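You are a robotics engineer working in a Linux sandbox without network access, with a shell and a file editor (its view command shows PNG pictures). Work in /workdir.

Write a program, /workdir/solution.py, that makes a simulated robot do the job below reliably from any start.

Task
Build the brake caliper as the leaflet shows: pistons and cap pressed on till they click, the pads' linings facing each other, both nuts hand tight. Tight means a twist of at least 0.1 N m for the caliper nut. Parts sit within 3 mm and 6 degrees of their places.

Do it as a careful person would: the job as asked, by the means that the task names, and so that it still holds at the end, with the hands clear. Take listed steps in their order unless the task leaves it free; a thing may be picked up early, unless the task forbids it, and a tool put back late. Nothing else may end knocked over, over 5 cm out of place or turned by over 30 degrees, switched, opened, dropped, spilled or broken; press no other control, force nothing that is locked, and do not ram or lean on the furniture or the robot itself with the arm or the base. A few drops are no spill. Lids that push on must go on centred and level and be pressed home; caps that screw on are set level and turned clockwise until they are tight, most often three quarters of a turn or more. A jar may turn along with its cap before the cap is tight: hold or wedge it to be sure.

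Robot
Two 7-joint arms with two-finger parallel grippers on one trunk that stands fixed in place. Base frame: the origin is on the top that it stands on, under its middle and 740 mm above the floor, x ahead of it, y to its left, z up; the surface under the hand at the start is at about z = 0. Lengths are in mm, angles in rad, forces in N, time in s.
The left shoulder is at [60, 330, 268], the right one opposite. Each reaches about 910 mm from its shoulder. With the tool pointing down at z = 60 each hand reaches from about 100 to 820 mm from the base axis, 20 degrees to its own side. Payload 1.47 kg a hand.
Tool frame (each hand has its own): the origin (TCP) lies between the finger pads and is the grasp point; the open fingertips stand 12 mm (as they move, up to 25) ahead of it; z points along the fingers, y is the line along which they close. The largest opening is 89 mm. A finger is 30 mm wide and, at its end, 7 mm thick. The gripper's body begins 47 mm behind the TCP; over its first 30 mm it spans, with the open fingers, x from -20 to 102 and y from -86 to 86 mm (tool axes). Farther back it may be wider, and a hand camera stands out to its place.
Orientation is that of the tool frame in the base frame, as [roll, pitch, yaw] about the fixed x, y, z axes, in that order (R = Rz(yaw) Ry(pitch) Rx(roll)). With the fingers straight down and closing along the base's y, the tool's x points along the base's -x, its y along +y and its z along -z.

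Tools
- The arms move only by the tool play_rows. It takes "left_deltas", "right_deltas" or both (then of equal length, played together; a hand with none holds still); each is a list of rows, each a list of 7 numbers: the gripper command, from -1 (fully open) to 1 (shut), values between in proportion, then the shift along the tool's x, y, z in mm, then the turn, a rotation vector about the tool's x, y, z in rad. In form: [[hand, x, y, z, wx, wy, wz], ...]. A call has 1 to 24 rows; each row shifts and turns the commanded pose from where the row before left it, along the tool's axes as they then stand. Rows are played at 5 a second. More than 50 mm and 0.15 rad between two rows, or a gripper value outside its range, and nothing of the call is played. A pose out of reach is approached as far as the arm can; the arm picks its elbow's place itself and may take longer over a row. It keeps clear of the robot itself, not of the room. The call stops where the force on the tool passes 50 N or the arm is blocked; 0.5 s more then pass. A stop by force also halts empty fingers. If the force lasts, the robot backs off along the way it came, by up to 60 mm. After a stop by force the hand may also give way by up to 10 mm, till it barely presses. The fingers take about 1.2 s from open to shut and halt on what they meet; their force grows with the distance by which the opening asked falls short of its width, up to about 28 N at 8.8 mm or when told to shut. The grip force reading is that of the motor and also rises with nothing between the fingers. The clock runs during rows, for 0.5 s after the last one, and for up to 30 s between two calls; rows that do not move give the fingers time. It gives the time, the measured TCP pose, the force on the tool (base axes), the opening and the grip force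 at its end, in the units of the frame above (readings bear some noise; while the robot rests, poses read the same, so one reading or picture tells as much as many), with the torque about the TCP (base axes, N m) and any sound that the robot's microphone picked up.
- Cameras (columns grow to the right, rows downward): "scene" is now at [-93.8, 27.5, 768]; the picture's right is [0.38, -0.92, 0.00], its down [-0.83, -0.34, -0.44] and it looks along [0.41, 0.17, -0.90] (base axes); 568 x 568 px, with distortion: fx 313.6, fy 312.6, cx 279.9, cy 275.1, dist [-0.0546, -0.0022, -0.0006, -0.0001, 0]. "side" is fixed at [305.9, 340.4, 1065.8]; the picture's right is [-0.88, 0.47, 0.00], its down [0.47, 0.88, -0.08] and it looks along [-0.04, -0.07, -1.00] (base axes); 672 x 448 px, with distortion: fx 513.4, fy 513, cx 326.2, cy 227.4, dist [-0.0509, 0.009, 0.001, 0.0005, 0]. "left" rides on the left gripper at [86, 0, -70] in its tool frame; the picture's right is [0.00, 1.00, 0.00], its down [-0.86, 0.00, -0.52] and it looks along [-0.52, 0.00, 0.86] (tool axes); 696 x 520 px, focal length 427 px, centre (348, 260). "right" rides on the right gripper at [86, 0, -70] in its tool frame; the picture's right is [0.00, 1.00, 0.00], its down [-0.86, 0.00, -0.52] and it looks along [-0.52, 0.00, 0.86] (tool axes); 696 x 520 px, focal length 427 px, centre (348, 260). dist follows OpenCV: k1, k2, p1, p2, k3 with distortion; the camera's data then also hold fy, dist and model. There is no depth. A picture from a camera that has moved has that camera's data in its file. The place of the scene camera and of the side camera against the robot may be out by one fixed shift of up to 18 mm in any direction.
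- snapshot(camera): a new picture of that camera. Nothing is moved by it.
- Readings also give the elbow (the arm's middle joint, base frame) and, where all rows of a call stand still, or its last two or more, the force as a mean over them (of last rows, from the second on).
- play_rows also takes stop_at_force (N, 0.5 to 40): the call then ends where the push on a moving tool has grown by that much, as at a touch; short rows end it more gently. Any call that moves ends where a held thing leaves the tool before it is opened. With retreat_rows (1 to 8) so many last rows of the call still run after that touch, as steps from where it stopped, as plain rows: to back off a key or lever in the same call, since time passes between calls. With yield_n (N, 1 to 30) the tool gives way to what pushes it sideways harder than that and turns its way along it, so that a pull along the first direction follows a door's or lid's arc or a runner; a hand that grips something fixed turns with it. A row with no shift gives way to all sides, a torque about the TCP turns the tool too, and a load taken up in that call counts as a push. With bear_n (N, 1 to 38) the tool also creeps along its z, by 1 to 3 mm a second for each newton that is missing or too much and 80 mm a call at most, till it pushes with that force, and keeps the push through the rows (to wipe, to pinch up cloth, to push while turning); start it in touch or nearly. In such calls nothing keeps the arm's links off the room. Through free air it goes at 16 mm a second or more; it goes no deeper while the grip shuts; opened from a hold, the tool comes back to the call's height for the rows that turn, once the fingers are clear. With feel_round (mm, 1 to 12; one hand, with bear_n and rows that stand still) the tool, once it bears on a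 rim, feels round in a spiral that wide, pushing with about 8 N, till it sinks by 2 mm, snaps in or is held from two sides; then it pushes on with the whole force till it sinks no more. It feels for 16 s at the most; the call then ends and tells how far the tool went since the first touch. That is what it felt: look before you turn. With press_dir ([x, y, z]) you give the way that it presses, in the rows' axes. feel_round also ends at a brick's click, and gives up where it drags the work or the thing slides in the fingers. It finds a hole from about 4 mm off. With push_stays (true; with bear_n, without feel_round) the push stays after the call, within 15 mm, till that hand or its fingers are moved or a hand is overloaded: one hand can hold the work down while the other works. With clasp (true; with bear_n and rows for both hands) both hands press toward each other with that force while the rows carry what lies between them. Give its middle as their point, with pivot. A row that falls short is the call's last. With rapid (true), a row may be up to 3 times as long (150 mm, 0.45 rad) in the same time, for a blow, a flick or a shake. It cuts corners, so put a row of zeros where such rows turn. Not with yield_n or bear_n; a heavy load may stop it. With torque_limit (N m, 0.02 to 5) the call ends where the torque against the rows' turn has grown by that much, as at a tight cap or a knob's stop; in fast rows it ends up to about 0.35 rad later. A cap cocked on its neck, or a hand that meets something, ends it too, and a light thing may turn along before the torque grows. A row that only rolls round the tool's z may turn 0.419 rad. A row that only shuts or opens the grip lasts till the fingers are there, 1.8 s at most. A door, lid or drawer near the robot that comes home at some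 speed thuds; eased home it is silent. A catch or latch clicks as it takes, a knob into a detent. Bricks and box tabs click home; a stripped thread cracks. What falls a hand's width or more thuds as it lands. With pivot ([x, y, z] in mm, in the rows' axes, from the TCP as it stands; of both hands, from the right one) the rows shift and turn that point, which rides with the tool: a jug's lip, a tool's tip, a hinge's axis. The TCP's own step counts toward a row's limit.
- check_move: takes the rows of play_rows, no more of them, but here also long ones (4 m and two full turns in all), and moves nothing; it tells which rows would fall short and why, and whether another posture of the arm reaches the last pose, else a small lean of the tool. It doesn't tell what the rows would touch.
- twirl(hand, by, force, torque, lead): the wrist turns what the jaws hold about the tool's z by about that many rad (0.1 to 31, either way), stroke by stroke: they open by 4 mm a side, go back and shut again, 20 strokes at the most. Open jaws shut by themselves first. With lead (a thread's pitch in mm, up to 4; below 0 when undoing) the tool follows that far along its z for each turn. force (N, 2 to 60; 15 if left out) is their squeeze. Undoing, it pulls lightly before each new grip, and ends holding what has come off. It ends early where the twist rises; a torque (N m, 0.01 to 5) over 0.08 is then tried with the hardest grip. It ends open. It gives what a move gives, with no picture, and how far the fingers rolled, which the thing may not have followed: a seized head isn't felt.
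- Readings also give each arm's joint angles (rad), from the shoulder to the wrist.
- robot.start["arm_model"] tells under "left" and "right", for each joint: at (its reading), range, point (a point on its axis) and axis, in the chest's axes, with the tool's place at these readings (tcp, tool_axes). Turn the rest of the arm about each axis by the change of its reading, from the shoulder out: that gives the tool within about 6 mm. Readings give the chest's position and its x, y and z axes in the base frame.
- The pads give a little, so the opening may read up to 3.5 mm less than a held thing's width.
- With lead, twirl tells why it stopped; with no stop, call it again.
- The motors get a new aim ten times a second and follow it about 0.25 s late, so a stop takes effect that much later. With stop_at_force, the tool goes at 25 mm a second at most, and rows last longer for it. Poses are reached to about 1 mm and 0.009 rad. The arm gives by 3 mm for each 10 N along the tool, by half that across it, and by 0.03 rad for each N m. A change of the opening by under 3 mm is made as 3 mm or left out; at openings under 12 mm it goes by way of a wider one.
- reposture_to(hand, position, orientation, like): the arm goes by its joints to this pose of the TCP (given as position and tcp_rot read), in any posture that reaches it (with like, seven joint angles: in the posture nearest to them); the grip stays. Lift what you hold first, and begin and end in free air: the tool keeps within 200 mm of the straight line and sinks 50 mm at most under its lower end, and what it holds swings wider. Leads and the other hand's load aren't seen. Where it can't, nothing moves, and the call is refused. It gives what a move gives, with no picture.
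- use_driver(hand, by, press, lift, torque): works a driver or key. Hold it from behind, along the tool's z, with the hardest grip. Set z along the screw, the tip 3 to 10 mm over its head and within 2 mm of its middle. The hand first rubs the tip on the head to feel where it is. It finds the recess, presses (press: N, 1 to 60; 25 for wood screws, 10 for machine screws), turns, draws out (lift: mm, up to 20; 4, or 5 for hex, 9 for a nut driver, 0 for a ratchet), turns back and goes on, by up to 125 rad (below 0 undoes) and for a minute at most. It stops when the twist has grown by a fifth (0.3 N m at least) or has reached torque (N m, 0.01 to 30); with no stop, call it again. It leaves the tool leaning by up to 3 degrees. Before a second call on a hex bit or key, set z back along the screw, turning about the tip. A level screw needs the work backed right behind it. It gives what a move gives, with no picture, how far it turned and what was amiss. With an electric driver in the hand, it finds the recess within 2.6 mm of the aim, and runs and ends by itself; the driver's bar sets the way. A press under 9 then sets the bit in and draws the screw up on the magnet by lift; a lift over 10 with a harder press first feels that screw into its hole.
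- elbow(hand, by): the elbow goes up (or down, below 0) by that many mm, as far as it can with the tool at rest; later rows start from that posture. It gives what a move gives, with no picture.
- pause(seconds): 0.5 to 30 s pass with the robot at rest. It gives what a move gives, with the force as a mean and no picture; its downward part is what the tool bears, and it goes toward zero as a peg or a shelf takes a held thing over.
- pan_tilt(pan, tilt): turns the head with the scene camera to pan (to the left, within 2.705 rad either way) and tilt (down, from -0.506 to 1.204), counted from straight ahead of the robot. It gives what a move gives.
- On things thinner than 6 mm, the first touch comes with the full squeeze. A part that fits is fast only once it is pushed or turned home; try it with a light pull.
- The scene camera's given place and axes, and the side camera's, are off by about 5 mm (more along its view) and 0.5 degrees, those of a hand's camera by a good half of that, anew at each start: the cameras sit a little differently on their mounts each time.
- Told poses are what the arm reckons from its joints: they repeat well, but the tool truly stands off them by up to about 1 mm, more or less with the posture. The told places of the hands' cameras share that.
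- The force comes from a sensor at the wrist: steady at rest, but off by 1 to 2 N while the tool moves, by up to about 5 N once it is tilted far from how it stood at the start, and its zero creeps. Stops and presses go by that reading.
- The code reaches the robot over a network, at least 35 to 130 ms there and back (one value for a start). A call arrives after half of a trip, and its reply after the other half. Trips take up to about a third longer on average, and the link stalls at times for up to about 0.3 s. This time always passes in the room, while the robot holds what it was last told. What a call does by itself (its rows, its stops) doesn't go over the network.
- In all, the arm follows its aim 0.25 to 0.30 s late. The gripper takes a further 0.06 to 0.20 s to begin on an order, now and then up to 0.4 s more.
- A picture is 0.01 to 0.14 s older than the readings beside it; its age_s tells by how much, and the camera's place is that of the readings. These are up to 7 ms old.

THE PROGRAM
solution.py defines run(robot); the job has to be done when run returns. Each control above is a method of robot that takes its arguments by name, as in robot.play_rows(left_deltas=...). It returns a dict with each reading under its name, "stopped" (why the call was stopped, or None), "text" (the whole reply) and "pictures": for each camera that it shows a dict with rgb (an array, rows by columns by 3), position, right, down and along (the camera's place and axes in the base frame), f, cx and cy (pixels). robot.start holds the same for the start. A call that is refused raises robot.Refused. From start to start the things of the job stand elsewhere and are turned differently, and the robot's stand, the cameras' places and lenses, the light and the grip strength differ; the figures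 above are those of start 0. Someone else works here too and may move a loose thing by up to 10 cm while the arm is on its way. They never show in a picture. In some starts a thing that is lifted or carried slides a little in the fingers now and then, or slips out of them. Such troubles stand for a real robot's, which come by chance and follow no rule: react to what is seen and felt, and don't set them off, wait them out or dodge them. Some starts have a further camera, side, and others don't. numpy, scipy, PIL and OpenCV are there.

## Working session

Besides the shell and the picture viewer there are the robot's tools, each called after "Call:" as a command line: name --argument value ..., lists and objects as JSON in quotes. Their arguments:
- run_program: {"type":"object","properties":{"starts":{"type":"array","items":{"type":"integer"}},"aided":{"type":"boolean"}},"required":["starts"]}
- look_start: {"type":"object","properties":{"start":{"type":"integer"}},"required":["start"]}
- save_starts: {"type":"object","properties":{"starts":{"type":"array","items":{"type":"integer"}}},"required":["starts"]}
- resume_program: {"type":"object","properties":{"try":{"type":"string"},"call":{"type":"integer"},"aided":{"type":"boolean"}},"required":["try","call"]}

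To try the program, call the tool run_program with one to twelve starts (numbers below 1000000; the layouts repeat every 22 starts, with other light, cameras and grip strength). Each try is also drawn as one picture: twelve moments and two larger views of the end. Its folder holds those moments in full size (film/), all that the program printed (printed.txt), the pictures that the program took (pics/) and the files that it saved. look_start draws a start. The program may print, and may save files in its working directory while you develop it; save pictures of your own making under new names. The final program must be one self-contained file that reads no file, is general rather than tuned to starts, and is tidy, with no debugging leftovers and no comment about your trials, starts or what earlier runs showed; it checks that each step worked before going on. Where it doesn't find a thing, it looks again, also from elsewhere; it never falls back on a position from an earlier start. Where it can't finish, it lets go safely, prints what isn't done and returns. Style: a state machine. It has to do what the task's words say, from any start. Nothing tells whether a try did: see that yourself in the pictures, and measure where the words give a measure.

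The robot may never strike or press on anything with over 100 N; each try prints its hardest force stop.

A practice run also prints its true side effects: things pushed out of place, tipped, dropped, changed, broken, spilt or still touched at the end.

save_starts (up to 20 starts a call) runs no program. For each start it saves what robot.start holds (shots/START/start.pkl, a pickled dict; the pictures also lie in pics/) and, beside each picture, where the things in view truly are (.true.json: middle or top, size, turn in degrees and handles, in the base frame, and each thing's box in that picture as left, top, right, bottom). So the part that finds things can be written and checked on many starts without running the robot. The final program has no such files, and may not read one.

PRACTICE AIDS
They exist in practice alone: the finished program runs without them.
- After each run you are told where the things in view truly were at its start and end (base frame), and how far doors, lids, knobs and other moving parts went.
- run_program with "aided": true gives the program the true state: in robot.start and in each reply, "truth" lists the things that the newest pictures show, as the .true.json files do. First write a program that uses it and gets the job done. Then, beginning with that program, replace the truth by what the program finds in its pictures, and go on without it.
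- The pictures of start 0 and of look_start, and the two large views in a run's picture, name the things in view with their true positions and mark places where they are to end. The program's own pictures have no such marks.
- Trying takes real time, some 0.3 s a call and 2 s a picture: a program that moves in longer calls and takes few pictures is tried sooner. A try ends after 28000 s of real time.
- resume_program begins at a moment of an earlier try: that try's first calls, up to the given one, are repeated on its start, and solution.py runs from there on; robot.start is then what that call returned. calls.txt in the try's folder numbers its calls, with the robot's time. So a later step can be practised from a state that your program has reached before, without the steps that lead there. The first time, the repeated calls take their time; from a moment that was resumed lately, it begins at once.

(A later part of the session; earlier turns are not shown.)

```bash
cd /workdir/dev; cat src/c_vision.py src/e_kin.py src/f_camera.py
```

```text
# --------------------------------------------------------------------------- pictures

class View:
    """A picture with its camera; `blind` marks the pixels that are left out."""

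    def __init__(self, picture, pose):
        self.picture, self.rgb, self.pose = picture, picture["rgb"], pose
        self.focal = np.array([picture["f"], picture.get("fy", picture["f"])])
        self.middle = np.array([picture["cx"], picture["cy"]]) - 0.5
        self.warp = picture.get("dist", (0, 0))[:2]
        self.size = np.array(self.rgb.shape[1::-1])
        self.blind = np.zeros(self.rgb.shape[:2], np.uint8)
        self.smooth = cv2.GaussianBlur(self.rgb.astype(np.float32), (0, 0), 0.7)
        self._directions = None

    @property
    def eye(self):
        return self.pose[:3, 3]

    def project(self, points):
        local = (points - self.eye) @ self.pose[:3, :3]
        flat = local[..., :2] / np.maximum(local[..., 2:], 1.0)
        square = np.minimum((flat ** 2).sum(-1, keepdims=True), 3.0)
        return flat * (1 + self.warp[0] * square + self.warp[1] * square ** 2) * self.focal + self.middle

    def on_plane(self, pixels, z):
        seen = flat = (np.asarray(pixels, float) - self.middle) / self.focal
        for _ in range(5):
            square = (flat ** 2).sum(-1, keepdims=True)
            flat = seen / (1 + self.warp[0] * square + self.warp[1] * square ** 2)
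        rays = flat @ self.pose[:3, :2].T + self.pose[:3, 2]
        return self.eye + rays * (z - self.eye[2]) / np.minimum(rays[..., 2:], -0.05)

    def shows(self, pixels, border=3):
        inside = ((pixels > border) & (pixels < self.size - 1 - border)).all(-1)
        index = np.clip(pixels, 0, self.size - 1).astype(int)
        return inside & (self.blind[index[..., 1], index[..., 0]] == 0)

    def blank(self, points):
        """Leaves out the part of the picture that the points span."""
        pixels = np.clip(self.project(points), -3000, 3000).round().astype(np.int32)
        cv2.fillConvexPoly(self.blind, cv2.convexHull(pixels), 1)

    def scale_at(self, point):
        """Pixels to the millimetre."""
        return self.focal[0] / max((point - self.eye) @ self.pose[:3, 2], 1.0)

    def from_above(self, low, high, scale):
        """The table between two corners as this camera would see it if it were turned to look straight down."""
        x, y = np.meshgrid(np.arange(low[0], high[0], 1 / scale), np.arange(high[1], low[1], -1 / scale))
        pixels = self.project(np.dstack([x, y, 0 * x]))
        blur = max(0.35 * self.scale_at([x.mean(), y.mean(), 0]) / scale, 0.1)
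        picture = {"rgb": sample(cv2.GaussianBlur(self.rgb, (0, 0), blur), pixels), "f": scale * self.eye[2],
                   "cx": (self.eye[0] - low[0]) * scale + 0.5, "cy": (high[1] - self.eye[1]) * scale + 0.5}
        view = View(picture, shift(*self.eye) @ turn(PI * X))
        view.blind[~self.shows(pixels)] = 1
        return view

    @property
    def directions(self):
        """For each pixel the doubled angle of its edge's normal as a complex number, 0 where it is flat."""
        if self._directions is None:
            tone = np.log(self.smooth + 25)
            gx, gy = (cv2.Sobel(tone, cv2.CV_32F, dx, 1 - dx, scale=1 / 8) for dx in (1, 0))
            power = (gx * gx + gy * gy).sum(2)
            floor = max(8 * np.median(power), 3e-4)
            self._directions = ((gx * gx - gy * gy).sum(2) + 2j * (gx * gy).sum(2)) / (power + floor)
            self._directions[self.blind > 0] = 0
        return self._directions


def sample(image, pixels):
    grid = np.asarray(pixels, np.float32).reshape(len(pixels), -1, 2)
    values = cv2.remap(image, grid, None, cv2.INTER_LINEAR, borderMode=cv2.BORDER_REPLICATE)
    return values.reshape(*np.shape(pixels)[:-1], -1)


def drawn_edges(view, shape, pose, others=(), outline_only=False):
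    """The edge samples of a shape that a view should show: indices, pixels and normals in the picture."""
    index = shape.visible(apply(inverse(pose), view.eye), outline_only)
    for other in others:
        index = index[~other.hides(apply(pose, shape.points[index]), view.eye)]
    pixels = view.project(apply(pose, shape.points[index]))
    along = view.project(apply(pose, shape.points[index] + shape.tangents[index])) - pixels
    kept = norm(along) > 0.12 * view.scale_at(apply(pose, shape.centre))
    return index[kept], pixels[kept], unit(along[kept]) @ [[0, 1], [-1, 0]]


def measured_edges(view, shape, pose, reach, others=(), outline_only=False):
    """Follows each drawn edge sample up to `reach` pixels to the edge in the picture.

    Gives the samples' points, the pixels found, the normals and how clear each edge is (0 to 1).
    """
    index, pixels, normals = drawn_edges(view, shape, pose, others, outline_only)
    kept = view.shows(pixels)
    index, pixels, normals = index[kept], pixels[kept], normals[kept]
    if len(index) == 0:
        return np.zeros((0, 3)), pixels, normals, np.zeros(0)
    offsets = np.arange(-np.ceil(reach) - 2, np.ceil(reach) + 2.1, 0.5)
    line = pixels[:, None] + normals[:, None] * offsets[:, None]
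    sideways = (normals @ [[0, 1], [-1, 0]])[:, None]
    profile = np.mean([sample(view.smooth, line + sideways * k) for k in (-1, 0, 1)], axis=0)
    profile /= profile.mean(1, keepdims=True) + 25
    step = norm(profile[:, 4:-2] - profile[:, 2:-4])
    ridge = (profile[:, 3:-3] - np.maximum(profile[:, :-6], profile[:, 6:]))[..., 1:].sum(2)
    strength = np.where(shape.is_line[index, None], ridge, step)
    before, here, after = strength[:, :-2], strength[:, 1:-1], strength[:, 2:]
    offsets = offsets[4:-4]
    clarity = np.maximum(here, 0) / (np.maximum(here, 0) + 0.06) * ((here >= before) & (here > after))
    best = np.arange(len(index)), (clarity * np.exp(-0.7 * (offsets / reach) ** 2)).argmax(1)
    fine = 0.25 * (after[best] - before[best]) / np.maximum(2 * here[best] - before[best] - after[best], 1e-6)
    found = pixels + normals * (offsets[best[1]] + np.clip(fine, -0.25, 0.25))[:, None]
    return shape.points[index], found, normals, clarity[best]


def fit(views, shape, pose, slack, reaches=(6, 4, 2.5, 1.5), others=(), outline_only=False):
    """Moves a pose till the shape's edges lie on those in the views.

    `slack` tells how far each of the six coordinates may be out.
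    """
    start, stiffness = pose, 1 / np.square(slack)
    for reach in reaches:
        edges = [measured_edges(view, shape, pose, reach, others, outline_only) for view in views]
        for _ in range(4):
            matrix, pull = np.diag(stiffness), -stiffness * difference(pose, start)
            for view, (points, found, normals, clarity) in zip(views, edges):
                world = apply(pose, points)
                pixels = view.project(world)
                miss = ((found - pixels) * normals).sum(1)
                slope = np.stack([((view.project(world + 0.1 * axis) - pixels) * normals).sum(1) * 10
                                  for axis in (X, Y, Z)], 1)
                jacobian = np.c_[slope, np.cross(world - pose[:3, 3], slope)]
                weight = clarity ** 2 / (1 + (miss / (0.4 * reach)) ** 2) ** 2
                matrix += (jacobian.T * weight) @ jacobian
                pull += (jacobian.T * weight) @ miss
            pose = nudged(pose, np.linalg.solve(matrix, pull))
    return pose


def balanced(normals):
    """Weights under which no single direction of edges outvotes the others."""
    sectors = (np.angle((normals @ [1, 1j]) ** 2) % (2 * PI) * 3 / PI).astype(int)
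    weights = 1 / (np.bincount(sectors)[sectors] + 0.08 * len(normals))
    return weights / weights.sum()


def likeness(view, shape, pose, others=(), outline_only=False):
    """How well the picture's edges run along the shape's (1 at best), and what share of them is in view."""
    index, pixels, normals = drawn_edges(view, shape, pose, others, outline_only)
    kept = view.shows(pixels)
    if kept.sum() < 8:
        return 0.0, 0.0
    pixels, normals = pixels[kept], normals[kept]
    near = np.round(pixels[:, None] + normals[:, None] * np.array([[-0.8], [0], [0.8]])).astype(int)
    expected = (normals @ [1, -1j]) ** 2
    agreement = (view.directions[near[..., 1], near[..., 0]] * expected[:, None]).real.max(1)
    return float(agreement @ balanced(normals)), kept.mean()


def slide(view, shape, pose, radius, others=(), outline_only=False):
    """Slides the shape's drawn edges up to `radius` pixels over the picture: the best score and its shift."""
    _, pixels, normals = drawn_edges(view, shape, pose, others, outline_only)
    if len(pixels) < 8:
        return 0.0, np.zeros(2)
    radius = int(radius)
    pixels = np.round(np.clip(pixels, -view.size, 2 * view.size)).astype(int)
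    low, high = pixels.min(0), pixels.max(0) + 1
    pattern = np.zeros((high - low)[::-1], np.complex64)
    np.add.at(pattern, (pixels[:, 1] - low[1], pixels[:, 0] - low[0]), (normals @ [1, 1j]) ** 2 * balanced(normals))
    planes = [a.view(np.float32).reshape(*a.shape, 2) for a in (view.directions, pattern)]
    cut = np.float32([[1, 0, radius - low[0]], [0, 1, radius - low[1]]])
    window = cv2.warpAffine(planes[0], cut, tuple(high - low + 2 * radius), flags=cv2.INTER_NEAREST)
    _, score, _, where = cv2.minMaxLoc(cv2.matchTemplate(window, planes[1], cv2.TM_CCORR))
    return score, np.array(where, float) - radius


def search(view, shape, poses, radius, others=()):
    """Slides each pose up to `radius` mm level with the table: (score, pose) pairs, the best first."""
    results = []
    for pose in poses:
        centre = apply(pose, shape.points.mean(0))
        score, offset = slide(view, shape, pose, radius * view.scale_at(centre), others)
        results.append((score, shift(*(view.on_plane(view.project(centre) + offset, centre[2]) - centre)) @ pose))
    return sorted(results, key=lambda result: -result[0])


# --------------------------------------------------------------------------- the arms' kinematics

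WIDEST = 88.9
GIVE = 0.15  # mm that the tool gives sideways for each newton
UPPER_ARM, FOREARM, WRIST = np.array([52.5, 0, 293]), np.array([-77.5, 0, 342.5]), np.array([-76, 0, 247])
DOWN = turn(PI * Y)


def beads(*balls, step=1.0):
    """Fills a chain of balls (x, y, z, radius) with more of them, `step` radii apart."""
    balls = np.array(balls, float)
    chain = [balls[:1]]
    for a, b in zip(balls, balls[1:]):
        chain.append(np.linspace(a, b, int(np.ceil(norm(b[:3] - a[:3]) / (step * min(a[3], b[3])))) + 1)[1:])
    return np.vstack(chain)


LINK_BALLS = [
    beads((0, 0, -250, 47), (0, 0, -30, 48), (0, -15, 0, 48)),
    beads((0, 62, 0, 48), (0, 72, 90, 38), (0, 0, 175, 48), step=1.4),
    beads((-52.5, 0, -100, 46), (-48, 5, -45, 46), (0, 18, 0, 47), step=1.6),
    beads((0, -75, 0, 42), (-65, -70, 45, 40), (-77.5, 0, 100, 46), (-77.5, 0, 190, 44), step=1.2),
    beads((0, 0, -160, 42), (0, -60, -85, 27), (0, -62, 0, 34), step=1.8),
    beads((0, 0, 0, 36), (-76, 0, 8, 42), (-76, 0, 85, 42)),
]
HEAD_BALLS = np.vstack([beads((0, 0, 10, 46), (0, 0, 70, 46)), beads((45, 0, 105, 32), (-50, 10, 130, 45)),
                        beads((-15, 0, 140, 32), (-140, 0, 700, 32), step=1.5), [(-130, 0, 800, 150)]])


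def finger_length(gap):
    """How far the fingertips stand ahead of the TCP: they swing forward as they close."""
    return np.sqrt(55.0 ** 2 - (gap / 2 - 9.0) ** 2) - 29.7


def hand_balls(gap):
    """The hand as balls in the tool frame: the bulky ones, and the fine ones of the fingers."""
    half, tip = gap / 2, finger_length(gap)
    bulky = [(92, 0, -83, 23), (55, 0, -112, 14), (-42, 0, -103, 26)]
    fine = []
    for side in (1, -1):
        bulky += [(0, 24 * side, -79, 34), (0, 18 * side, -125, 39), (0, side * (44 + 0.75 * half), -45 - 0.55 * half, 14)]
        fine += [(x, side * (half + 3.4), tip - z, 3.4) for x in np.linspace(-12.6, 12.6, 7) for z in (3.4, 9, 16, 25, 36)]
        fine += [(x, side * (half + 10), tip - z, 5) for x in (-3.5, 3.5) for z in (14, 22, 31)]
        fine += [(0, side * (half + 12), tip - 43, 11), (0, side * (half + 26), tip - 59, 11)]
    return np.array(bulky, float), np.array(fine, float)


def finger_balls(gap):
    """A few coarse balls that cover the fingers."""
    return [(0, side * (gap / 2 + out), finger_length(gap) - back, 18) for side in SIDES for out, back in ((3, 11), (12, 38))]


def about(axis, angles):
    """A stack of turns about y (1) or z (2)."""
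    i, j = (axis + 1) % 3, (axis + 2) % 3
    turns = np.zeros((len(angles), 3, 3))
    turns[:, axis, axis] = 1
    turns[:, i, i] = turns[:, j, j] = np.cos(angles)
    turns[:, j, i] = np.sin(angles)
    turns[:, i, j] = -turns[:, j, i]
    return turns


def placed_balls(rotations, origins, balls):
    centres = balls[:, :3] @ rotations.transpose(0, 2, 1) + origins[:, None]
    return np.concatenate([centres, np.broadcast_to(balls[:, 3:], centres.shape[:2] + (1,))], 2)


def gap_between(a, b):
    """The least distance between two sets of balls, for each entry of a stack."""
    square = (a[..., :3] ** 2).sum(-1)[..., :, None] + (b[..., :3] ** 2).sum(-1)[..., None, :] \
        - 2 * a[..., :3] @ np.swapaxes(b[..., :3], -1, -2)
    return (np.sqrt(np.maximum(square, 0)) - a[..., :, None, 3] - b[..., None, :, 3]).min((-1, -2))


def gap_to_bases(balls):
    """The least distance to the zone round the arms' bases that the robot keeps the fingers out of."""
    x, y, z, radii = np.moveaxis(balls, -1, 0)
    return (np.maximum(np.hypot(x - 78, np.abs(y) - 330) - 69.5, np.abs(z - 63) - 31.5) - radii).min(-1)


class Chain:
    """One arm's joints and links. Postures are stacks of seven joint readings."""

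    def __init__(self, model, chest):
        self.mirror = np.sign(model["axis"][0][2])
        self.signs = np.array([self.mirror, 1] * 3 + [self.mirror])
        self.shoulder = np.add(model["point"][0], chest)
        self.low, self.high = np.array(model["range"]).T
        self.link_balls = [balls * [1, self.mirror, 1, 1] for balls in LINK_BALLS]

    def links(self, postures):
        """Axes and origin of each link; the last is the tool."""
        angles = np.atleast_2d(postures) * self.signs + [0, 0, 0, 0, 0, 0, PI]
        axes = list(itertools.accumulate((about(2 - i % 2, angles[:, i]) for i in range(7)), np.matmul))
        shoulder = np.tile(self.shoulder, (len(angles), 1))
        elbow = shoulder + axes[2] @ UPPER_ARM
        wrist = elbow + axes[3] @ FOREARM
        return axes, [shoulder, shoulder, elbow, elbow, wrist, wrist, wrist + axes[5] @ WRIST]

    def tool(self, posture):
        axes, origins = self.links(posture)
        return frame(axes[6][0], origins[6][0])

    def balls(self, postures, *on_tool):
        """The balls of each link, then those of each set that rides on the tool."""
        axes, origins = self.links(postures)
        return [placed_balls(axes[min(i, 6)], origins[min(i, 6)], balls)
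                for i, balls in enumerate([*self.link_balls, *on_tool])]

    def headroom(self, postures):
        return np.minimum(postures - self.low, self.high - postures)

    def postures_for(self, pose):
        """Postures all along the arm's self-motion that put the tool at the pose without winding round behind."""
        q7 = np.linspace(self.low[6], self.high[6], 700)
        hand = pose[:3, :3] @ about(2, -q7 - PI)
        back = np.einsum("nji,nj->ni", hand, self.shoulder - pose[:3, 3] + hand @ WRIST)
        a, b = norm(UPPER_ARM), norm(FOREARM)
        found = []
        with np.errstate(invalid="ignore"):
            q4 = angle_between(UPPER_ARM, FOREARM) + np.arccos((norm(back) ** 2 - a * a - b * b) / (2 * a * b))
            folded = -FOREARM - about(1, -q4) @ UPPER_ARM
            roll = np.arcsin(-back[:, 1] / folded[:, 0])
            for q5 in (roll, PI - roll):
                q6 = np.arctan2(folded[:, 0] * np.cos(q5), folded[:, 2]) - np.arctan2(back[:, 0], back[:, 2])
                upper = hand @ about(1, -q6) @ about(2, -q5) @ about(1, -q4)
                q1, q3 = np.arctan2(upper[:, 1, 2], upper[:, 0, 2]), np.arctan2(upper[:, 2, 1], -upper[:, 2, 0])
                q2 = np.arccos(upper[:, 2, 2])
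                found += [np.c_[q1, q2, q3, q4, q5, q6, q7], np.c_[q1 + PI, -q2, q3 + PI, q4, q5, q6, q7]]
            found = ((np.vstack(found) + PI) % (2 * PI) - PI) * self.signs
            found = found[(self.headroom(found) > 0.05).all(1) & (np.abs(found[:, 0] + found[:, 2]) < PI)]
        return found[np.unique(np.round(found[:, [0, 2, 4]] / 0.35), axis=0, return_index=True)[1]]

    def follow(self, postures, pose):
        """Where each posture gets to if the tool moves on to the pose by the least joint motion, and its miss."""
        postures = np.array(postures, ndmin=2)
        for _ in range(40):
            axes, origins = self.links(postures)
            miss = np.c_[(pose[:3, 3] - origins[6]) / 300, rotvec(pose[:3, :3] @ axes[6].transpose(0, 2, 1))]
            if np.median(norm(miss)) < 1e-4:
                break
            joints = np.stack([axes[i][:, :, 2 - i % 2] * self.signs[i] for i in range(7)], 1)
            levers = origins[6][:, None] - np.stack([origins[i] for i in (0, 0, 0, 2, 4, 4, 6)], 1)
            jacobian = np.concatenate([np.cross(joints, levers) / 300, joints], 2)
            miss *= np.minimum(1, 0.15 / np.maximum(norm(miss), 1e-9))[:, None]
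            gram = jacobian.transpose(0, 2, 1) @ jacobian + 1e-3 * np.eye(6)
            postures += (jacobian @ np.linalg.solve(gram, miss[..., None]))[..., 0]
        return postures, norm(miss) * 300


# --------------------------------------------------------------------------- the hand cameras

NOMINAL_MOUNT = shift(86, 0, -70) @ turn(-0.5433 * Y) @ turn(PI / 2 * Z)
FINGERTIP_POSE = frame(np.array([Z, X, Y]).T)


def fingertip_shape():
    """The tips of the open fingers, with only those edges that the camera sees against the background."""
    layers = []
    for side in SIDES:
        layers += [Layer(rectangle(-26, 10.97, -14.6, 14.6, 2.94), *sorted((44.4 * side, 46.4 * side)), edges="tb"),
                   Layer(rectangle(-27, 12.27, -16, 16, 4.2), *sorted((46.4 * side, 51.2 * side)))]
    shape = Shape(layers, 1.0)
    mirrored_eye = 2 * shape.points - apply(inverse(FINGERTIP_POSE), NOMINAL_MOUNT[:3, 3])
    near_tip = shape.points[:, 0] > np.where(np.abs(shape.points[:, 2]) > 48, 0, -22)
    shape.keep(near_tip & ~shape.hides(shape.points, mirrored_eye))
    return shape


def camera_mount(picture):
    """Where a hand camera truly sits in the tool frame, told by where it sees the open fingers."""
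    view, tips = View(picture, NOMINAL_MOUNT), fingertip_shape()
    axes = NOMINAL_MOUNT[:3, :3]
    slides = {depth: slide(view, tips, shift(*axes[:, 2] * depth) @ FINGERTIP_POSE, 45, outline_only=True)
              for depth in range(-16, 17)}
    depth = max(slides, key=lambda key: slides[key][0])
    pose = shift(*axes @ [*slides[depth][1] / view.scale_at(5 * Z + axes[:, 2] * depth), depth]) @ FINGERTIP_POSE
    pose = fit([view], tips, pose, [4, 4, 4, 0.01, 0.01, 0.01], outline_only=True)
    return FINGERTIP_POSE @ inverse(pose) @ NOMINAL_MOUNT


def finger_corners(gap):
    """Corners, in the tool frame, of convex pieces that cover the fingers."""
    half, tip = gap / 2, finger_length(gap)
    blade = [(15.2, -0.5, 0.8), (16.6, 1.5, -0.5), (16.6, 7.5, -0.5), (15.2, -0.5, 42), (16.6, 8, 42), (9, 20, 22)]
    links = [(9, 20, 22), (12, -1, 40), (14, 42, 48), (20, -half, 85), (20, 50, 85)]
    return [np.array([(x * edge, side * (half + out), tip - back) for x, out, back in piece for edge in SIDES])
            for piece in (blade, links) for side in SIDES]


def grasp_seen(view, shape, grasp, others):
    """The pose of a held part in the tool frame; it may have slid or swivelled between the jaws.

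    Only a wide part also shows by its size how far it is from the camera.
    """
    def merit(pose):
        return likeness(view, shape, pose, others)[0] - norm(difference(pose, grasp) * [0.05, 0, 0.008, 0, 0.4, 0])

    def fitted(pose, slack=0.15):
        return fit([view], shape, pose, [slack, 0.15, 1.5, 0.01, 0.04, 0.02], others=others)

    starts = [nudged(grasp, np.array([x, 0, z, 0, pitch, 0]))
              for x, z, pitch in itertools.product((0, -3, 3), np.arange(-9, 14, 1.5), (0, -0.12, 0.12))]
    best = max(map(fitted, [grasp, *sorted(starts, key=merit)[-8:]]), key=merit)
    return fitted(best, 1.5) if np.ptp(shape.corners[:, 1]) > 30 else best
```

```bash
cd /workdir/dev; cat src/g_arm.py
```

```text
# --------------------------------------------------------------------------- moving the arms

SEATED = 2.3


class Setback(Exception):
    """A step did not work; it may be tried again."""


class Room:
    """What the arms have to keep clear of: the things on the table, the walls and the shelf overhead."""

    def __init__(self):
        unseen = Shape([Layer(rectangle(130, 700, -700, 700), 0, 150), Layer(rectangle(400, 700, -200, 700), 0, 255)], 100)
        self.things = [Thing(Kind("unseen table", unseen, any_colour, 0, []), np.eye(4))]
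        self.back, self.right = 635.0, -480.0

    def clearance(self, balls, ignored=()):
        centres, radii = balls[..., :3], balls[..., 3]
        x, y, z = np.moveaxis(centres, -1, 0)
        gaps = np.minimum.reduce([z, self.back - x, y - self.right, np.maximum(self.back - 270 - x, 710 - z)]) - radii
        for thing in self.things:
            near = norm(centres - thing.centre) - thing.shape.radius - radii < 50
            if thing not in ignored and near.any():
                gaps[near] = np.minimum(gaps[near], thing.distance(centres[near]) - radii[near])
        return gaps.min(-1)

    def admits(self, tool, gaps, ignored):
        """Whether a hand can come straight down to the pose and work there with these openings."""
        for gap in gaps:
            for balls, margin in zip(hand_balls(gap), (6.0, 0.3)):
                origins = tool[:3, 3] + np.outer((0, 8, 18, 30), Z)
                if self.clearance(placed_balls(tool[None, :3, :3], origins, balls), ignored).min() < margin:
                    return False
        return True

    def all(self, *kinds):
        return [thing for thing in self.things if thing.kind in kinds]

    def floor(self, kind, point):
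        """The height at which a thing of the kind is likely to rest at a point: on the table, a board or its rails."""
        if kind.wobble < 0.01:
            return 0.0
        boards = self.all(PAD_BOARD, PARTS_BOARD, BODY)
        ring = np.c_[circle(15, point[:2]), np.full(48, 15)]
        if kind in FLAT_PARTS and any(board.distance(ring).min() < 0 for board in boards):
            return 2 * BOARD_TOP
        return max((board.shape.layers[0].z1 for board in boards if board.distance([*point[:2], 4]) < 0), default=0.0)


class Rig:
    """The robot with its newest readings."""

    def __init__(self, robot):
        self.robot, self.reading, self.room = robot, robot.start, Room()
        self.chance = np.random.default_rng(0)
        self.arms = [Arm(self, name) for name in ("left", "right")]

    def call(self, control, **arguments):
        self.reading = getattr(self.robot, control)(**arguments)
        return self.reading


class Arm(Chain):
    EFFORT = np.array([1.0, 1.0, 0.8, 0.8, 0.6, 0.6, 0.3])

    def __init__(self, rig, name):
        super().__init__(rig.reading["arm_model"][name], rig.reading["chest position"])
        self.rig, self.room, self.name = rig, rig.room, name
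        self.aim, self.command = self.pose, -1.0
        self.load = self.grasp = None
        self.refused = []
        self.mount = camera_mount(rig.reading["pictures"][name])

    @property
    def other(self):
        return next(arm for arm in self.rig.arms if arm is not self)

    @property
    def parked(self):
        """A posture out of the other arm's way; the right arm swings out as far as the wall allows."""
        if self.name == "left":
            return np.array([-2.2, -0.1, 0, 2.1, 0, 1.14, 0])
        return np.array([np.interp(self.room.right, (-720, -520), (-0.4, 0.05)), -0.6, 0, 2.2, 0, 1.54, 0])

    def read(self, quantity):
        return np.array(self.rig.reading[f"{self.name}_{quantity}"], float)

    @property
    def pose(self):
        return frame(Rotation.from_euler("xyz", self.read("tcp_rot")).as_matrix(), self.read("position"))

    @property
    def posture(self):
        return self.read("joint angles")

    @property
    def gap(self):
        return float(np.clip(self.read("finger_gap"), 0, WIDEST))

    def grasp_balls(self, *gaps):
        """Coarse balls in the tool frame for the fingers at these openings and for what they hold."""
        load = [(*point, 3) for point in apply(self.grasp, self.load.shape.points[::15])] if self.load else []
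        return np.array([ball for gap in gaps for ball in finger_balls(gap)] + load)

    def spare(self, postures, other_posture, gap, hand_margin=15.0):
        """By how many mm each posture keeps all safety distances."""
        postures = np.atleast_2d(postures)
        *links, bulky, fine, fingers = self.balls(postures, *hand_balls(gap), self.grasp_balls(gap))
        hand, inner = np.hstack([bulky, fingers]), np.hstack(links[:3])
        foreign = np.hstack(self.other.balls(other_posture, hand_balls(WIDEST)[0], self.other.grasp_balls(0, WIDEST)))
        return np.min([gap_between(links[3], np.hstack(links[:2])) * 3 - 140,
                       gap_between(links[4], inner) - 34,
                       gap_between(np.hstack([links[5], hand]), inner) - 25,
                       gap_between(bulky, np.hstack(links[3:5])) * 2 - 30,
                       gap_to_bases(fine) * 6,
                       gap_between(np.hstack([*links[2:], hand]), foreign) - 28,
                       gap_between(np.hstack(links[2:]), HEAD_BALLS) - 30,
                       gap_between(hand, HEAD_BALLS) - 8,
                       self.room.clearance(np.hstack(links[1:]), [self.load]) - 22,
                       self.room.clearance(hand, [self.load]) - hand_margin,
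                       self.headroom(postures).min(1) * 200 - 10,
                       *(self.effort(postures, posture) * 60 - 24 for posture in self.refused)], axis=0)

    def effort(self, a, b):
        return norm((a - b) * self.EFFORT)

    def posture_for(self, poses, gap=WIDEST, start=None):
        """The best posture at the first pose from which the tool can go on through the others, and its cost."""
        first = postures = self.postures_for(poses[0])
        spare = np.full(len(first), 25.0)
        for index, pose in enumerate(poses):
            if len(first) == 0:
                break
            postures, miss = self.follow(postures, pose)
            spare = np.minimum(spare, self.spare(postures, self.other.parked, gap, -100 if index else 15))
            kept = (spare > 0) & (miss < 1)
            first, postures, spare = first[kept], postures[kept], spare[kept]
        if len(first) == 0:
            return None, np.inf
        costs = self.effort(first, self.posture if start is None else start) + self.effort(first, postures)
        costs += np.interp(spare, (0, 8, 25), (6, 0.7, 0)) + 2 * (first[:, 5] < 0)
        return first[costs.argmin()], costs.min()

    def route_to(self, goal):
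        """Postures that lead clear of everything to the goal: two random trees grow till they meet."""
        ends, chance = np.array([self.posture, goal]), self.rig.chance
        cramped = self.spare(ends, self.other.posture, self.gap) - 2

        def advance(a, b):
            line = np.linspace(a, b, int(np.abs(b - a).max() / 0.035) + 2)
            from_ends = 40 * np.abs(line[:, None] - ends).max(2)
            spare = self.spare(line, self.other.posture, self.gap, 15 + from_ends.min(1, initial=25))
            clear = spare > (cramped + from_ends).min(1, initial=3)
            return clear.all(), b if clear.all() else line[int(clear.argmin() * 0.8)]

        def grow(tree, target):
            branch = tree[self.effort(np.array([path[-1] for path in tree]), target).argmin()]
            arrived, end = advance(branch[-1], target)
            tree.append([*branch, end])
            return arrived

        def divided(path, longest):
            return [posture for a, b in zip(path, path[1:]) for posture in np.linspace(a, b, int(self.effort(a, b) / longest) + 2)[1:]]

        def shortened(path):
            kept, path = path[:1], divided(path, 0.3)
            while path:
                farthest = next((i for i in range(len(path) - 1, 0, -1) if advance(kept[-1], path[i])[0]), 0)
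                kept, path = [*kept, path[farthest]], path[farthest + 1:]
            return kept

        def nearly_straight(a, b):
            middle = (a + b) / 2
            bulge = self.tool(middle) - (self.tool(a) + self.tool(b)) / 2
            return [b] if norm(bulge[:3, 3]) < 15 else nearly_straight(a, middle) + nearly_straight(middle, b)

        trees = [[[end]] for end in ends]
        for attempt in range(6000):
            one, other = trees[::1 if attempt % 2 else -1]
            spread = min(0.04 * attempt, 1.2) * chance.uniform(0.2, 1)
            target = ends[0] + (ends[1] - ends[0]) * chance.random() + chance.normal(0, spread, 7)
            grow(one, np.clip(target, self.low, self.high))
            if grow(other, one[-1][-1]):
                path = divided(shortened(shortened(trees[1][-1] + trees[0][-1][-2::-1])[::-1]), 0.9)
                return [posture for a, b in zip([ends[0], *path], path) for posture in nearly_straight(a, b)]
        self.refused.append(goal)
        raise Setback(f"no clear way for the {self.name} arm")

    def level_route_to(self, goal):
        """Postures that carry a load straight to the goal, as low as is clear, if there are such."""
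        start, end, shares = self.pose, self.tool(goal), np.linspace(0, 1, 25)
        for arch in (0, 20, 40, 60):
            route = np.linspace(self.posture, goal, len(shares))
            for posture, share in zip(route, shares):
                tool, between = self.tool(posture), start + share * (end - start)
                axes = aligning(tool[:3, 2], between[:3, 2]) @ tool
                posture[:] = self.follow(posture, frame(axes[:3, :3], between[:3, 3] + arch * np.sin(PI * share) * Z))[0]
            smooth = np.abs(np.diff(route, axis=0)).max() < 0.2 and np.abs(np.diff(route, 2, axis=0)).max() < 0.012
            if smooth and self.spare(route[1:-1], self.other.posture, self.gap).min() > 0:
                return list(route[6::6])
        return None

    def call(self, control, **arguments):
        reply = self.rig.call(control, **arguments)
        if self.load and ("left the tool" in (reply["stopped"] or "") or self.gap < 3):
            part, self.load = self.load, None
            part.pose = self.pose @ self.grasp
            raise Setback(f"the {part.kind.name} slipped out of the fingers")
        return reply

    def swing(self, posture):
        """Goes straight to a nearby posture; a step that the robot refuses is made in halves."""
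        pose = self.tool(posture)
        try:
            reply = self.call("reposture_to", hand=self.name, position=pose[:3, 3].tolist(), like=posture.tolist(),
                              orientation=Rotation.from_matrix(pose[:3, :3]).as_euler("xyz").tolist())
        except self.rig.robot.Refused:
            if self.effort(self.posture, posture) < 0.2:
                self.refused.append(posture)
                raise
            halfway = (self.posture + posture) / 2
            self.swing(halfway)
            if self.effort(self.posture, halfway) > 0.5 * self.effort(halfway, posture):
                raise
            return self.swing(posture)
        self.aim = pose
        if reply["stopped"]:
            raise Setback(reply["stopped"])

    def travel(self, goal):
        for posture in (self.load and self.level_route_to(goal)) or self.route_to(goal):
            self.swing(posture)

    def park(self):
        if self.effort(self.posture, self.parked) > 0.2:
            self.travel(self.parked)

    def reach(self, poses):
        """Brings the tool to the first pose, in a posture from which it can go on through the others."""
        posture, _ = self.posture_for(poses, self.gap)
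        if posture is None:
            raise Setback(f"out of the {self.name} arm's reach")
        self.other.park()
        self.travel(posture)

    def rows_to(self, pose, step):
        change = difference(inverse(self.aim) @ pose, np.eye(4))
        count = int(max(norm(change[:3]) / step, norm(change[3:]) / 0.12)) + 1
        return [[self.command, *turn(-change[3:] * i / count)[:3, :3] @ change[:3] / count, *change[3:] / count]
                for i in range(count)]

    def play(self, rows, **options):
        for first in range(0, len(rows), 24):
            part = np.array(rows[first:first + 24], float).tolist()
            reply = self.call("play_rows", **{f"{self.name}_deltas": part}, **options)
            if reply["stopped"]:
                break
        return reply

    def move(self, pose, step, **options):
        """Moves the tool straight to the pose and tells whether it was stopped on the way."""
        reply = self.play(self.rows_to(pose, step), **options)
        stopped, off = reply["stopped"], norm(difference(self.pose, pose) * [1, 1, 1, 100, 100, 100])
        self.aim = self.pose if stopped or off > 2 else pose
        if off > 4 and "out of reach" in reply["text"]:
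            self.refused.append(self.posture)
            raise Setback(f"the {self.name} arm falls short")
        return bool(stopped)

    def glide(self, pose, step=10.0):
        """Moves the tool straight to the pose through what should be free air."""
        if self.move(pose, step):
            raise Setback(self.rig.reading["stopped"])

    def rise(self, height):
        self.glide(shift(z=height) @ self.aim)

    def feel_round(self):
        self.play(self.still(10), bear_n=8, feel_round=5, press_dir=(-self.pose[2, :3]).tolist())
        self.aim = self.pose

    def tap_round(self):
        """Tries the places round about with light taps, till the held part goes a little way in, and looks how it sits."""
        rim = self.pose
        for offset in np.vstack([(0, 0), circle(1.2, corners=6), circle(2.3, corners=10)]):
            self.glide(shift(z=rim[2, 3] + 2 - self.aim[2, 3]) @ self.aim)
            self.glide(shift(*offset, 2) @ rim)
            self.move(shift(*offset, -3) @ rim, 1.2, stop_at_force=4)
            if self.pose[2, 3] < rim[2, 3] - 2:
                break
        self.look()

    def lower_load(self, height, beyond, seek=None):
        """Lowers the held part to a height, or so far beyond till it touches; on a rim `seek` finds the way in.

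        Gives the distance that is left.
        """
        def left():
            return (self.pose @ self.grasp)[2, 3] - height

        before = np.inf
        while 1.0 < left() < before - 1.5:
            before = left()
            self.move(shift(z=-before - beyond) @ self.aim, 1.2, stop_at_force=4)
            if left() < SEATED:
                break
            if seek:
                seek()
        return left()

    def unload(self):
        """Lowers a held part onto whatever lies below it, so that it can be let go."""
        self.aim = self.pose
        try:
            if self.load:
                self.lower_load(0, 0)
        finally:
            self.load = None

    def withdraw(self):
        """Lifts the hand clear of the things on the table, and opens it if it is empty."""
        self.aim = self.pose
        if not self.load and self.command > -1:
            self.open_to(self.gap + 6)
        if self.pose[2, 3] < 160:
            self.play(self.rows_to(shift(z=min(170 - self.pose[2, 3], 50)) @ self.aim, 8))
            self.aim = self.pose

    def still(self, count=1):
        return [[self.command, 0, 0, 0, 0, 0, 0]] * count

    def open_to(self, gap):
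        self.command = float(np.clip(1 - 2 * gap / WIDEST, -1, 1))
        return self.play(self.still())

    def look(self):
        self.call("pause", seconds=0.5)
        picture = self.rig.robot.snapshot(camera=self.name)["pictures"][self.name]
        view = View(picture, self.pose @ self.mount)
        for finger in finger_corners(self.gap):
            view.blank(apply(self.pose, finger))
        if self.load:
            bodies = [replace(body, pose=inverse(self.pose) @ body.pose) for body in self.room.all(BODY)]
            self.grasp = grasp_seen(View(picture, self.mount), self.load.shape, self.grasp, bodies)
            view.blank(apply(self.pose @ self.grasp, self.load.shape.corners))
        return view

    def look_from(self, posture):
        self.other.park()
        self.travel(posture)
        if not self.load and self.command > -1:
            self.open_to(WIDEST)
        return self.look()
```

```bash
cd /workdir/dev; cat src/h_find.py
```

```text
# --------------------------------------------------------------------------- finding things

TABLE = np.array([(70, -540), (500, 620)], float)
SURE, DOUBTFUL = 0.58, 0.45
MOUNTS = np.array([(60, 330), (60, -330), (0, 0)])
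FINE = (4, 2.5, 1.5)


def around(thing, reach=None):
    """The area within some reach of a thing's centre; by default that which it may cover."""
    return thing.centre[:2] + np.array([[-1], [1]]) * (reach or thing.shape.radius)


def slack_of(kind, height):
    return [10, 10, height, kind.wobble, kind.wobble, 0.2]


def along_sight(view, shape, pose, rise):
    """The pose raised without changing its place in the view."""
    sight = view.eye - apply(pose, shape.centre)
    return shift(*sight * rise / sight[2]) @ pose


def spun(shape, pose, axis):
    """The pose after half a turn about an axis through the shape's centre."""
    centre = apply(pose, shape.centre)
    return shift(*centre) @ turn(PI * axis) @ shift(*-centre) @ pose


def colour_share(view, thing, others):
    """What share of the thing's image has its colour. A pin that stands among other things mirrors theirs."""
    if thing.kind is PIN and abs(thing.pose[2, 2]) > 0.7 and others:
        return 1.0
    rim = cv2.convexHull(np.float32(drawn_edges(view, thing.shape, thing.pose, others)[1]))[:, 0]
    middle = (rim.min(0) + rim.max(0)) / 2
    inner, outer = (sample(view.smooth, np.vstack([middle + (rim - middle) * size for size in sizes]))
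                    for sizes in ((0.25, 0.5, 0.75), (1.7, 2.2)))
    from_below = {LOWER_PAD: UPPER_PAD, UPPER_PAD: LOWER_PAD} if (view.eye - thing.centre) @ thing.pose[:3, 2] < 0 else {}
    return from_below.get(thing.kind, thing.kind).colour(inner, outer).mean()


def rated(views, kind, pose, others=()):
    """The thing at that pose, with a score for how much the views look like it."""
    thing = Thing(kind, pose)
    scores, shares = np.array([likeness(view, kind.shape, pose, others) for view in views]).T
    if shares.max() > 0:
        scores *= [0.4 + 0.6 * colour_share(view, thing, others) if share else 0 for view, share in zip(views, shares)]
        thing.score = float(np.average(scores, weights=shares) * np.sqrt(shares.max()))
    return thing


def is_free(things, view, kind, point):
    """Whether a thing of the kind could lie at the point and be seen there."""
    if norm(MOUNTS - point[:2]).min() < 70:
        return False
    sight = point + unit(view.eye - point) * np.r_[0, Shape.RAY_STEPS][:, None]
    for thing in things:
        if thing.kind is PAD_BOARD and kind is not PARTS_BOARD:
            taken = norm(apply(inverse(thing.pose), point)[:2] - SOCKETS).min() < 13
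        else:
            taken = thing.kind is not PARTS_BOARD and min(thing.distance(sight).min(), norm(thing.centre - point) - 10) < 3
        if taken:
            return False
    return True


def sightings(view, kind, ways, room, things, area, level):
    """Rough poses at which a view may show a thing of the kind that is none of the known things, the best first.

    With a `level` it is looked for at that height at least, and also on top of the known things.
    """
    shape = kind.shape
    seen = view.on_plane(np.array([(0, 0), (1, 0), (0, 0.7), (1, 0.7), (0.5, 1)]) * view.size, 0)[:, :2]
    low, high = np.maximum(seen.min(0), area[0]), np.minimum(seen.max(0), area[1])
    if (high <= low).any():
        return []
    plan = view.from_above(low - 2 * shape.radius, high + 2 * shape.radius,
                           min(view.scale_at([*(low + high) / 2, 0]), 30 / shape.radius, 2.0))
    for thing in things:
        if thing.kind not in (PAD_BOARD, PARTS_BOARD, LEAFLET):
            for layer in thing.shape.layers:
                corners = apply(thing.pose, layer.corners)
                if not level or thing.kind is kind or corners[:, 2].max() > level + 20:
                    plan.blank(corners)
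    height = max(apply(way, shape.corners)[:, 2].max() for way in [*ways, *kind.upright])
    tiles = np.ceil((high - low) / (0.35 * view.eye[2] * max(1.5 if level else 1, shape.radius / height))).astype(int)
    found = []
    for tile in np.ndindex(*tiles):
        place = low + (high - low) * np.add(tile, 0.5) / tiles
        poses = [shift(*place, max(level, room.floor(kind, place))) @ way for way in ways]
        found += search(plan, shape, poses, 0.55 * ((high - low) / tiles).max())[:12]
    found.sort(key=lambda entry: -entry[0])
    return (pose for _, pose in found if is_free(things, view, kind, apply(pose, shape.centre)))


def recognised(view, kind, ways, room, things, area=TABLE, places=3, level=0):
    """The likeliest sightings in a view, fitted and rated."""
    groups = {}
    for pose in sightings(view, kind, ways, room, things, area, level):
        place = next((key for key in groups if norm(key - pose[:3, 3]) < kind.shape.radius), tuple(pose[:3, 3]))
        if place in groups or len(groups) < places:
            groups.setdefault(place, []).append(pose)
    found = []
    for pose in (pose for group in groups.values() for pose in group[:3]):
        rise = max(level, room.floor(kind, apply(pose, kind.shape.centre))) - apply(pose, kind.shape.corners)[:, 2].min()
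        pose = along_sight(view, kind.shape, pose, rise)
        reach = max(4.0, kind.shape.radius * view.scale_at(apply(pose, kind.shape.centre)) / 14)
        for start in (pose, spun(kind.shape, pose, Z)):
            fitted = fit([view], kind.shape, start, slack_of(kind, 4 if kind is HALF else 0.1), (reach, 0.7 * reach, *FINE[1:]))
            found.append(rated([view], kind, fitted))
    return sorted(found, key=lambda thing: -thing.score)


def distinct(things):
    """The things without those that take the place of an earlier one."""
    kept = []
    for thing in things:
        if all(norm(thing.centre - other.centre) > 1.4 * thing.shape.radius for other in kept):
            kept.append(thing)
    return kept


def pinned_down(views, kind, poses, others=()):
    """The best that can be made of some rough poses with views from different sides."""
    found = []
    for view, pose in poses:
        heights = [along_sight(view, kind.shape, pose, rise) for rise in np.arange(-12, 12.5, 1.5)]
        pose = max(heights, key=lambda option: sum(likeness(v, kind.shape, option, others)[0] for v in views))
        found.append(rated(views, kind, fit(views, kind.shape, pose, slack_of(kind, 3), (6, *FINE), others), others))
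    return max(found, key=lambda thing: thing.score, default=None)


def seen_closely(views, part, room, others, may_have_tumbled):
    """The part as two close views show it, at or near the place where it is thought to be."""
    def matches(ways):
        return [(view, thing.pose) for view, level in itertools.product(views, {0, foot * (foot > 11 and may_have_tumbled)})
                for thing in recognised(view, kind, ways, room, others, around(part, 25), 2, level)[:3]]

    def merit(thing):
        mark, side = MARKS.get(kind, (None, 0))
        if side * thing.pose[2, 2] < 0.7:
            return thing.score
        return thing.score + (0.3 if np.mean([likeness(view, mark, thing.pose, others)[0] for view in views]) > 0.4 else -0.1)

    kind, foot = part.kind, apply(part.pose, part.shape.corners)[:, 2].min()
    poses = [(view, search(view, kind.shape, [part.pose], 5, others)[0][1]) for view in views]
    poses += matches(kind.upright + kind.fallen) + (matches(kind.tumbled) if may_have_tumbled else [])
    return max((pinned_down(views, kind, [pose], others) for pose in poses), key=merit)


def seen_in_seat(views, kind, seat, others):
    """The best match for a part in or just over its seat, upright or cocked."""
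    def match(poses):
        found = pinned_down(views, kind, poses, others)
        if kind is PISTON:
            # The rim of an empty bore looks like a piston's, but it has no mouth.
            found.score = min(found.score, max(likeness(view, PISTON_MOUTH, found.pose, others)[0] for view in views))
        return found

    upright = match(itertools.product(views, (seat, shift(z=8) @ seat)))
    if upright.score > SURE:
        return upright
    centre, most = kind.shape.centre, min(0.4, 8 / kind.shape.radius)
    tilts = np.vstack([circle(most * ring / 3, corners=6 * ring) for ring in (1, 2, 3)])
    poses = [seat @ shift(*centre + 12 * Z) @ turn([*tilt, 0]) @ shift(*-centre) for tilt in tilts]
    cocked = match((view, pose) for view in views for _, pose in search(view, kind.shape, poses, 10, others)[:4])
    return cocked if cocked.score > SURE + 0.07 else upright


def pins_in_sockets(views, board):
    """Pins that may stand in the board's sockets. They hardly show against it, so they get the benefit of the doubt."""
    poses = [board.pose @ shift(*socket, BOARD_TOP) for socket in SOCKETS]
    return [Thing(PIN, pose, 0.22 + max(rated([view], PIN, pose, [board]).score for view in views)) for pose in poses]


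def leaflet_in(views, pose, spans, step):
    """The leaflet's pose within `spans` (x, y, turn) of a rough one: where the views are brighter inside its rim than outside."""
    middle = LEAFLET_SHAPE.points.mean(0)
    rims = middle + (LEAFLET_SHAPE.points - middle) * (1 + np.array([-step, step])[:, None, None] / 150)

    def contrast(view, option):
        pixels = view.project(apply(option, rims))
        inside, outside = np.log(sample(view.smooth, pixels).min(-1) + 10)
        return np.tanh(2 * (inside - outside)) @ view.shows(pixels).all(0)

    grid = itertools.product(*(np.arange(-span, span + stride / 2, stride) for span, stride in zip(spans, step * np.array([1, 1.5, 0.005]))))
    options = [nudged(pose, np.array([x, y, 0, 0, 0, angle])) for x, y, angle in grid]
    return max(options, key=lambda option: sum(contrast(view, option) for view in views))


def cloth_in(view):
    """A heap for the cloth that the scene camera shows, if there is any."""
    mask = cv2.morphologyEx(ORANGE(view.smooth, None).astype(np.uint8), cv2.MORPH_CLOSE, np.ones((3, 3)))
    mask = cv2.morphologyEx(mask, cv2.MORPH_OPEN, np.ones((9, 9)))
    heaps = []
    for contour in cv2.findContours(mask, cv2.RETR_EXTERNAL, cv2.CHAIN_APPROX_SIMPLE)[0]:
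        outline = hull(view.on_plane(contour[:, 0], 15)[:, :2])
        middle = outline.mean(0)
        if ConvexHull(outline).volume > 15000 and middle[0] > 400 and np.ptp(outline, axis=0).max() < 600:
            layers = [Layer((outline - middle) * size, 0, top, edges="t") for size, top in ((0.85, 30), (0.65, 110))]
            heaps.append(Thing(Kind("cloth", Shape(layers, 20), ORANGE, 0, []), shift(*middle)))
    return heaps
```

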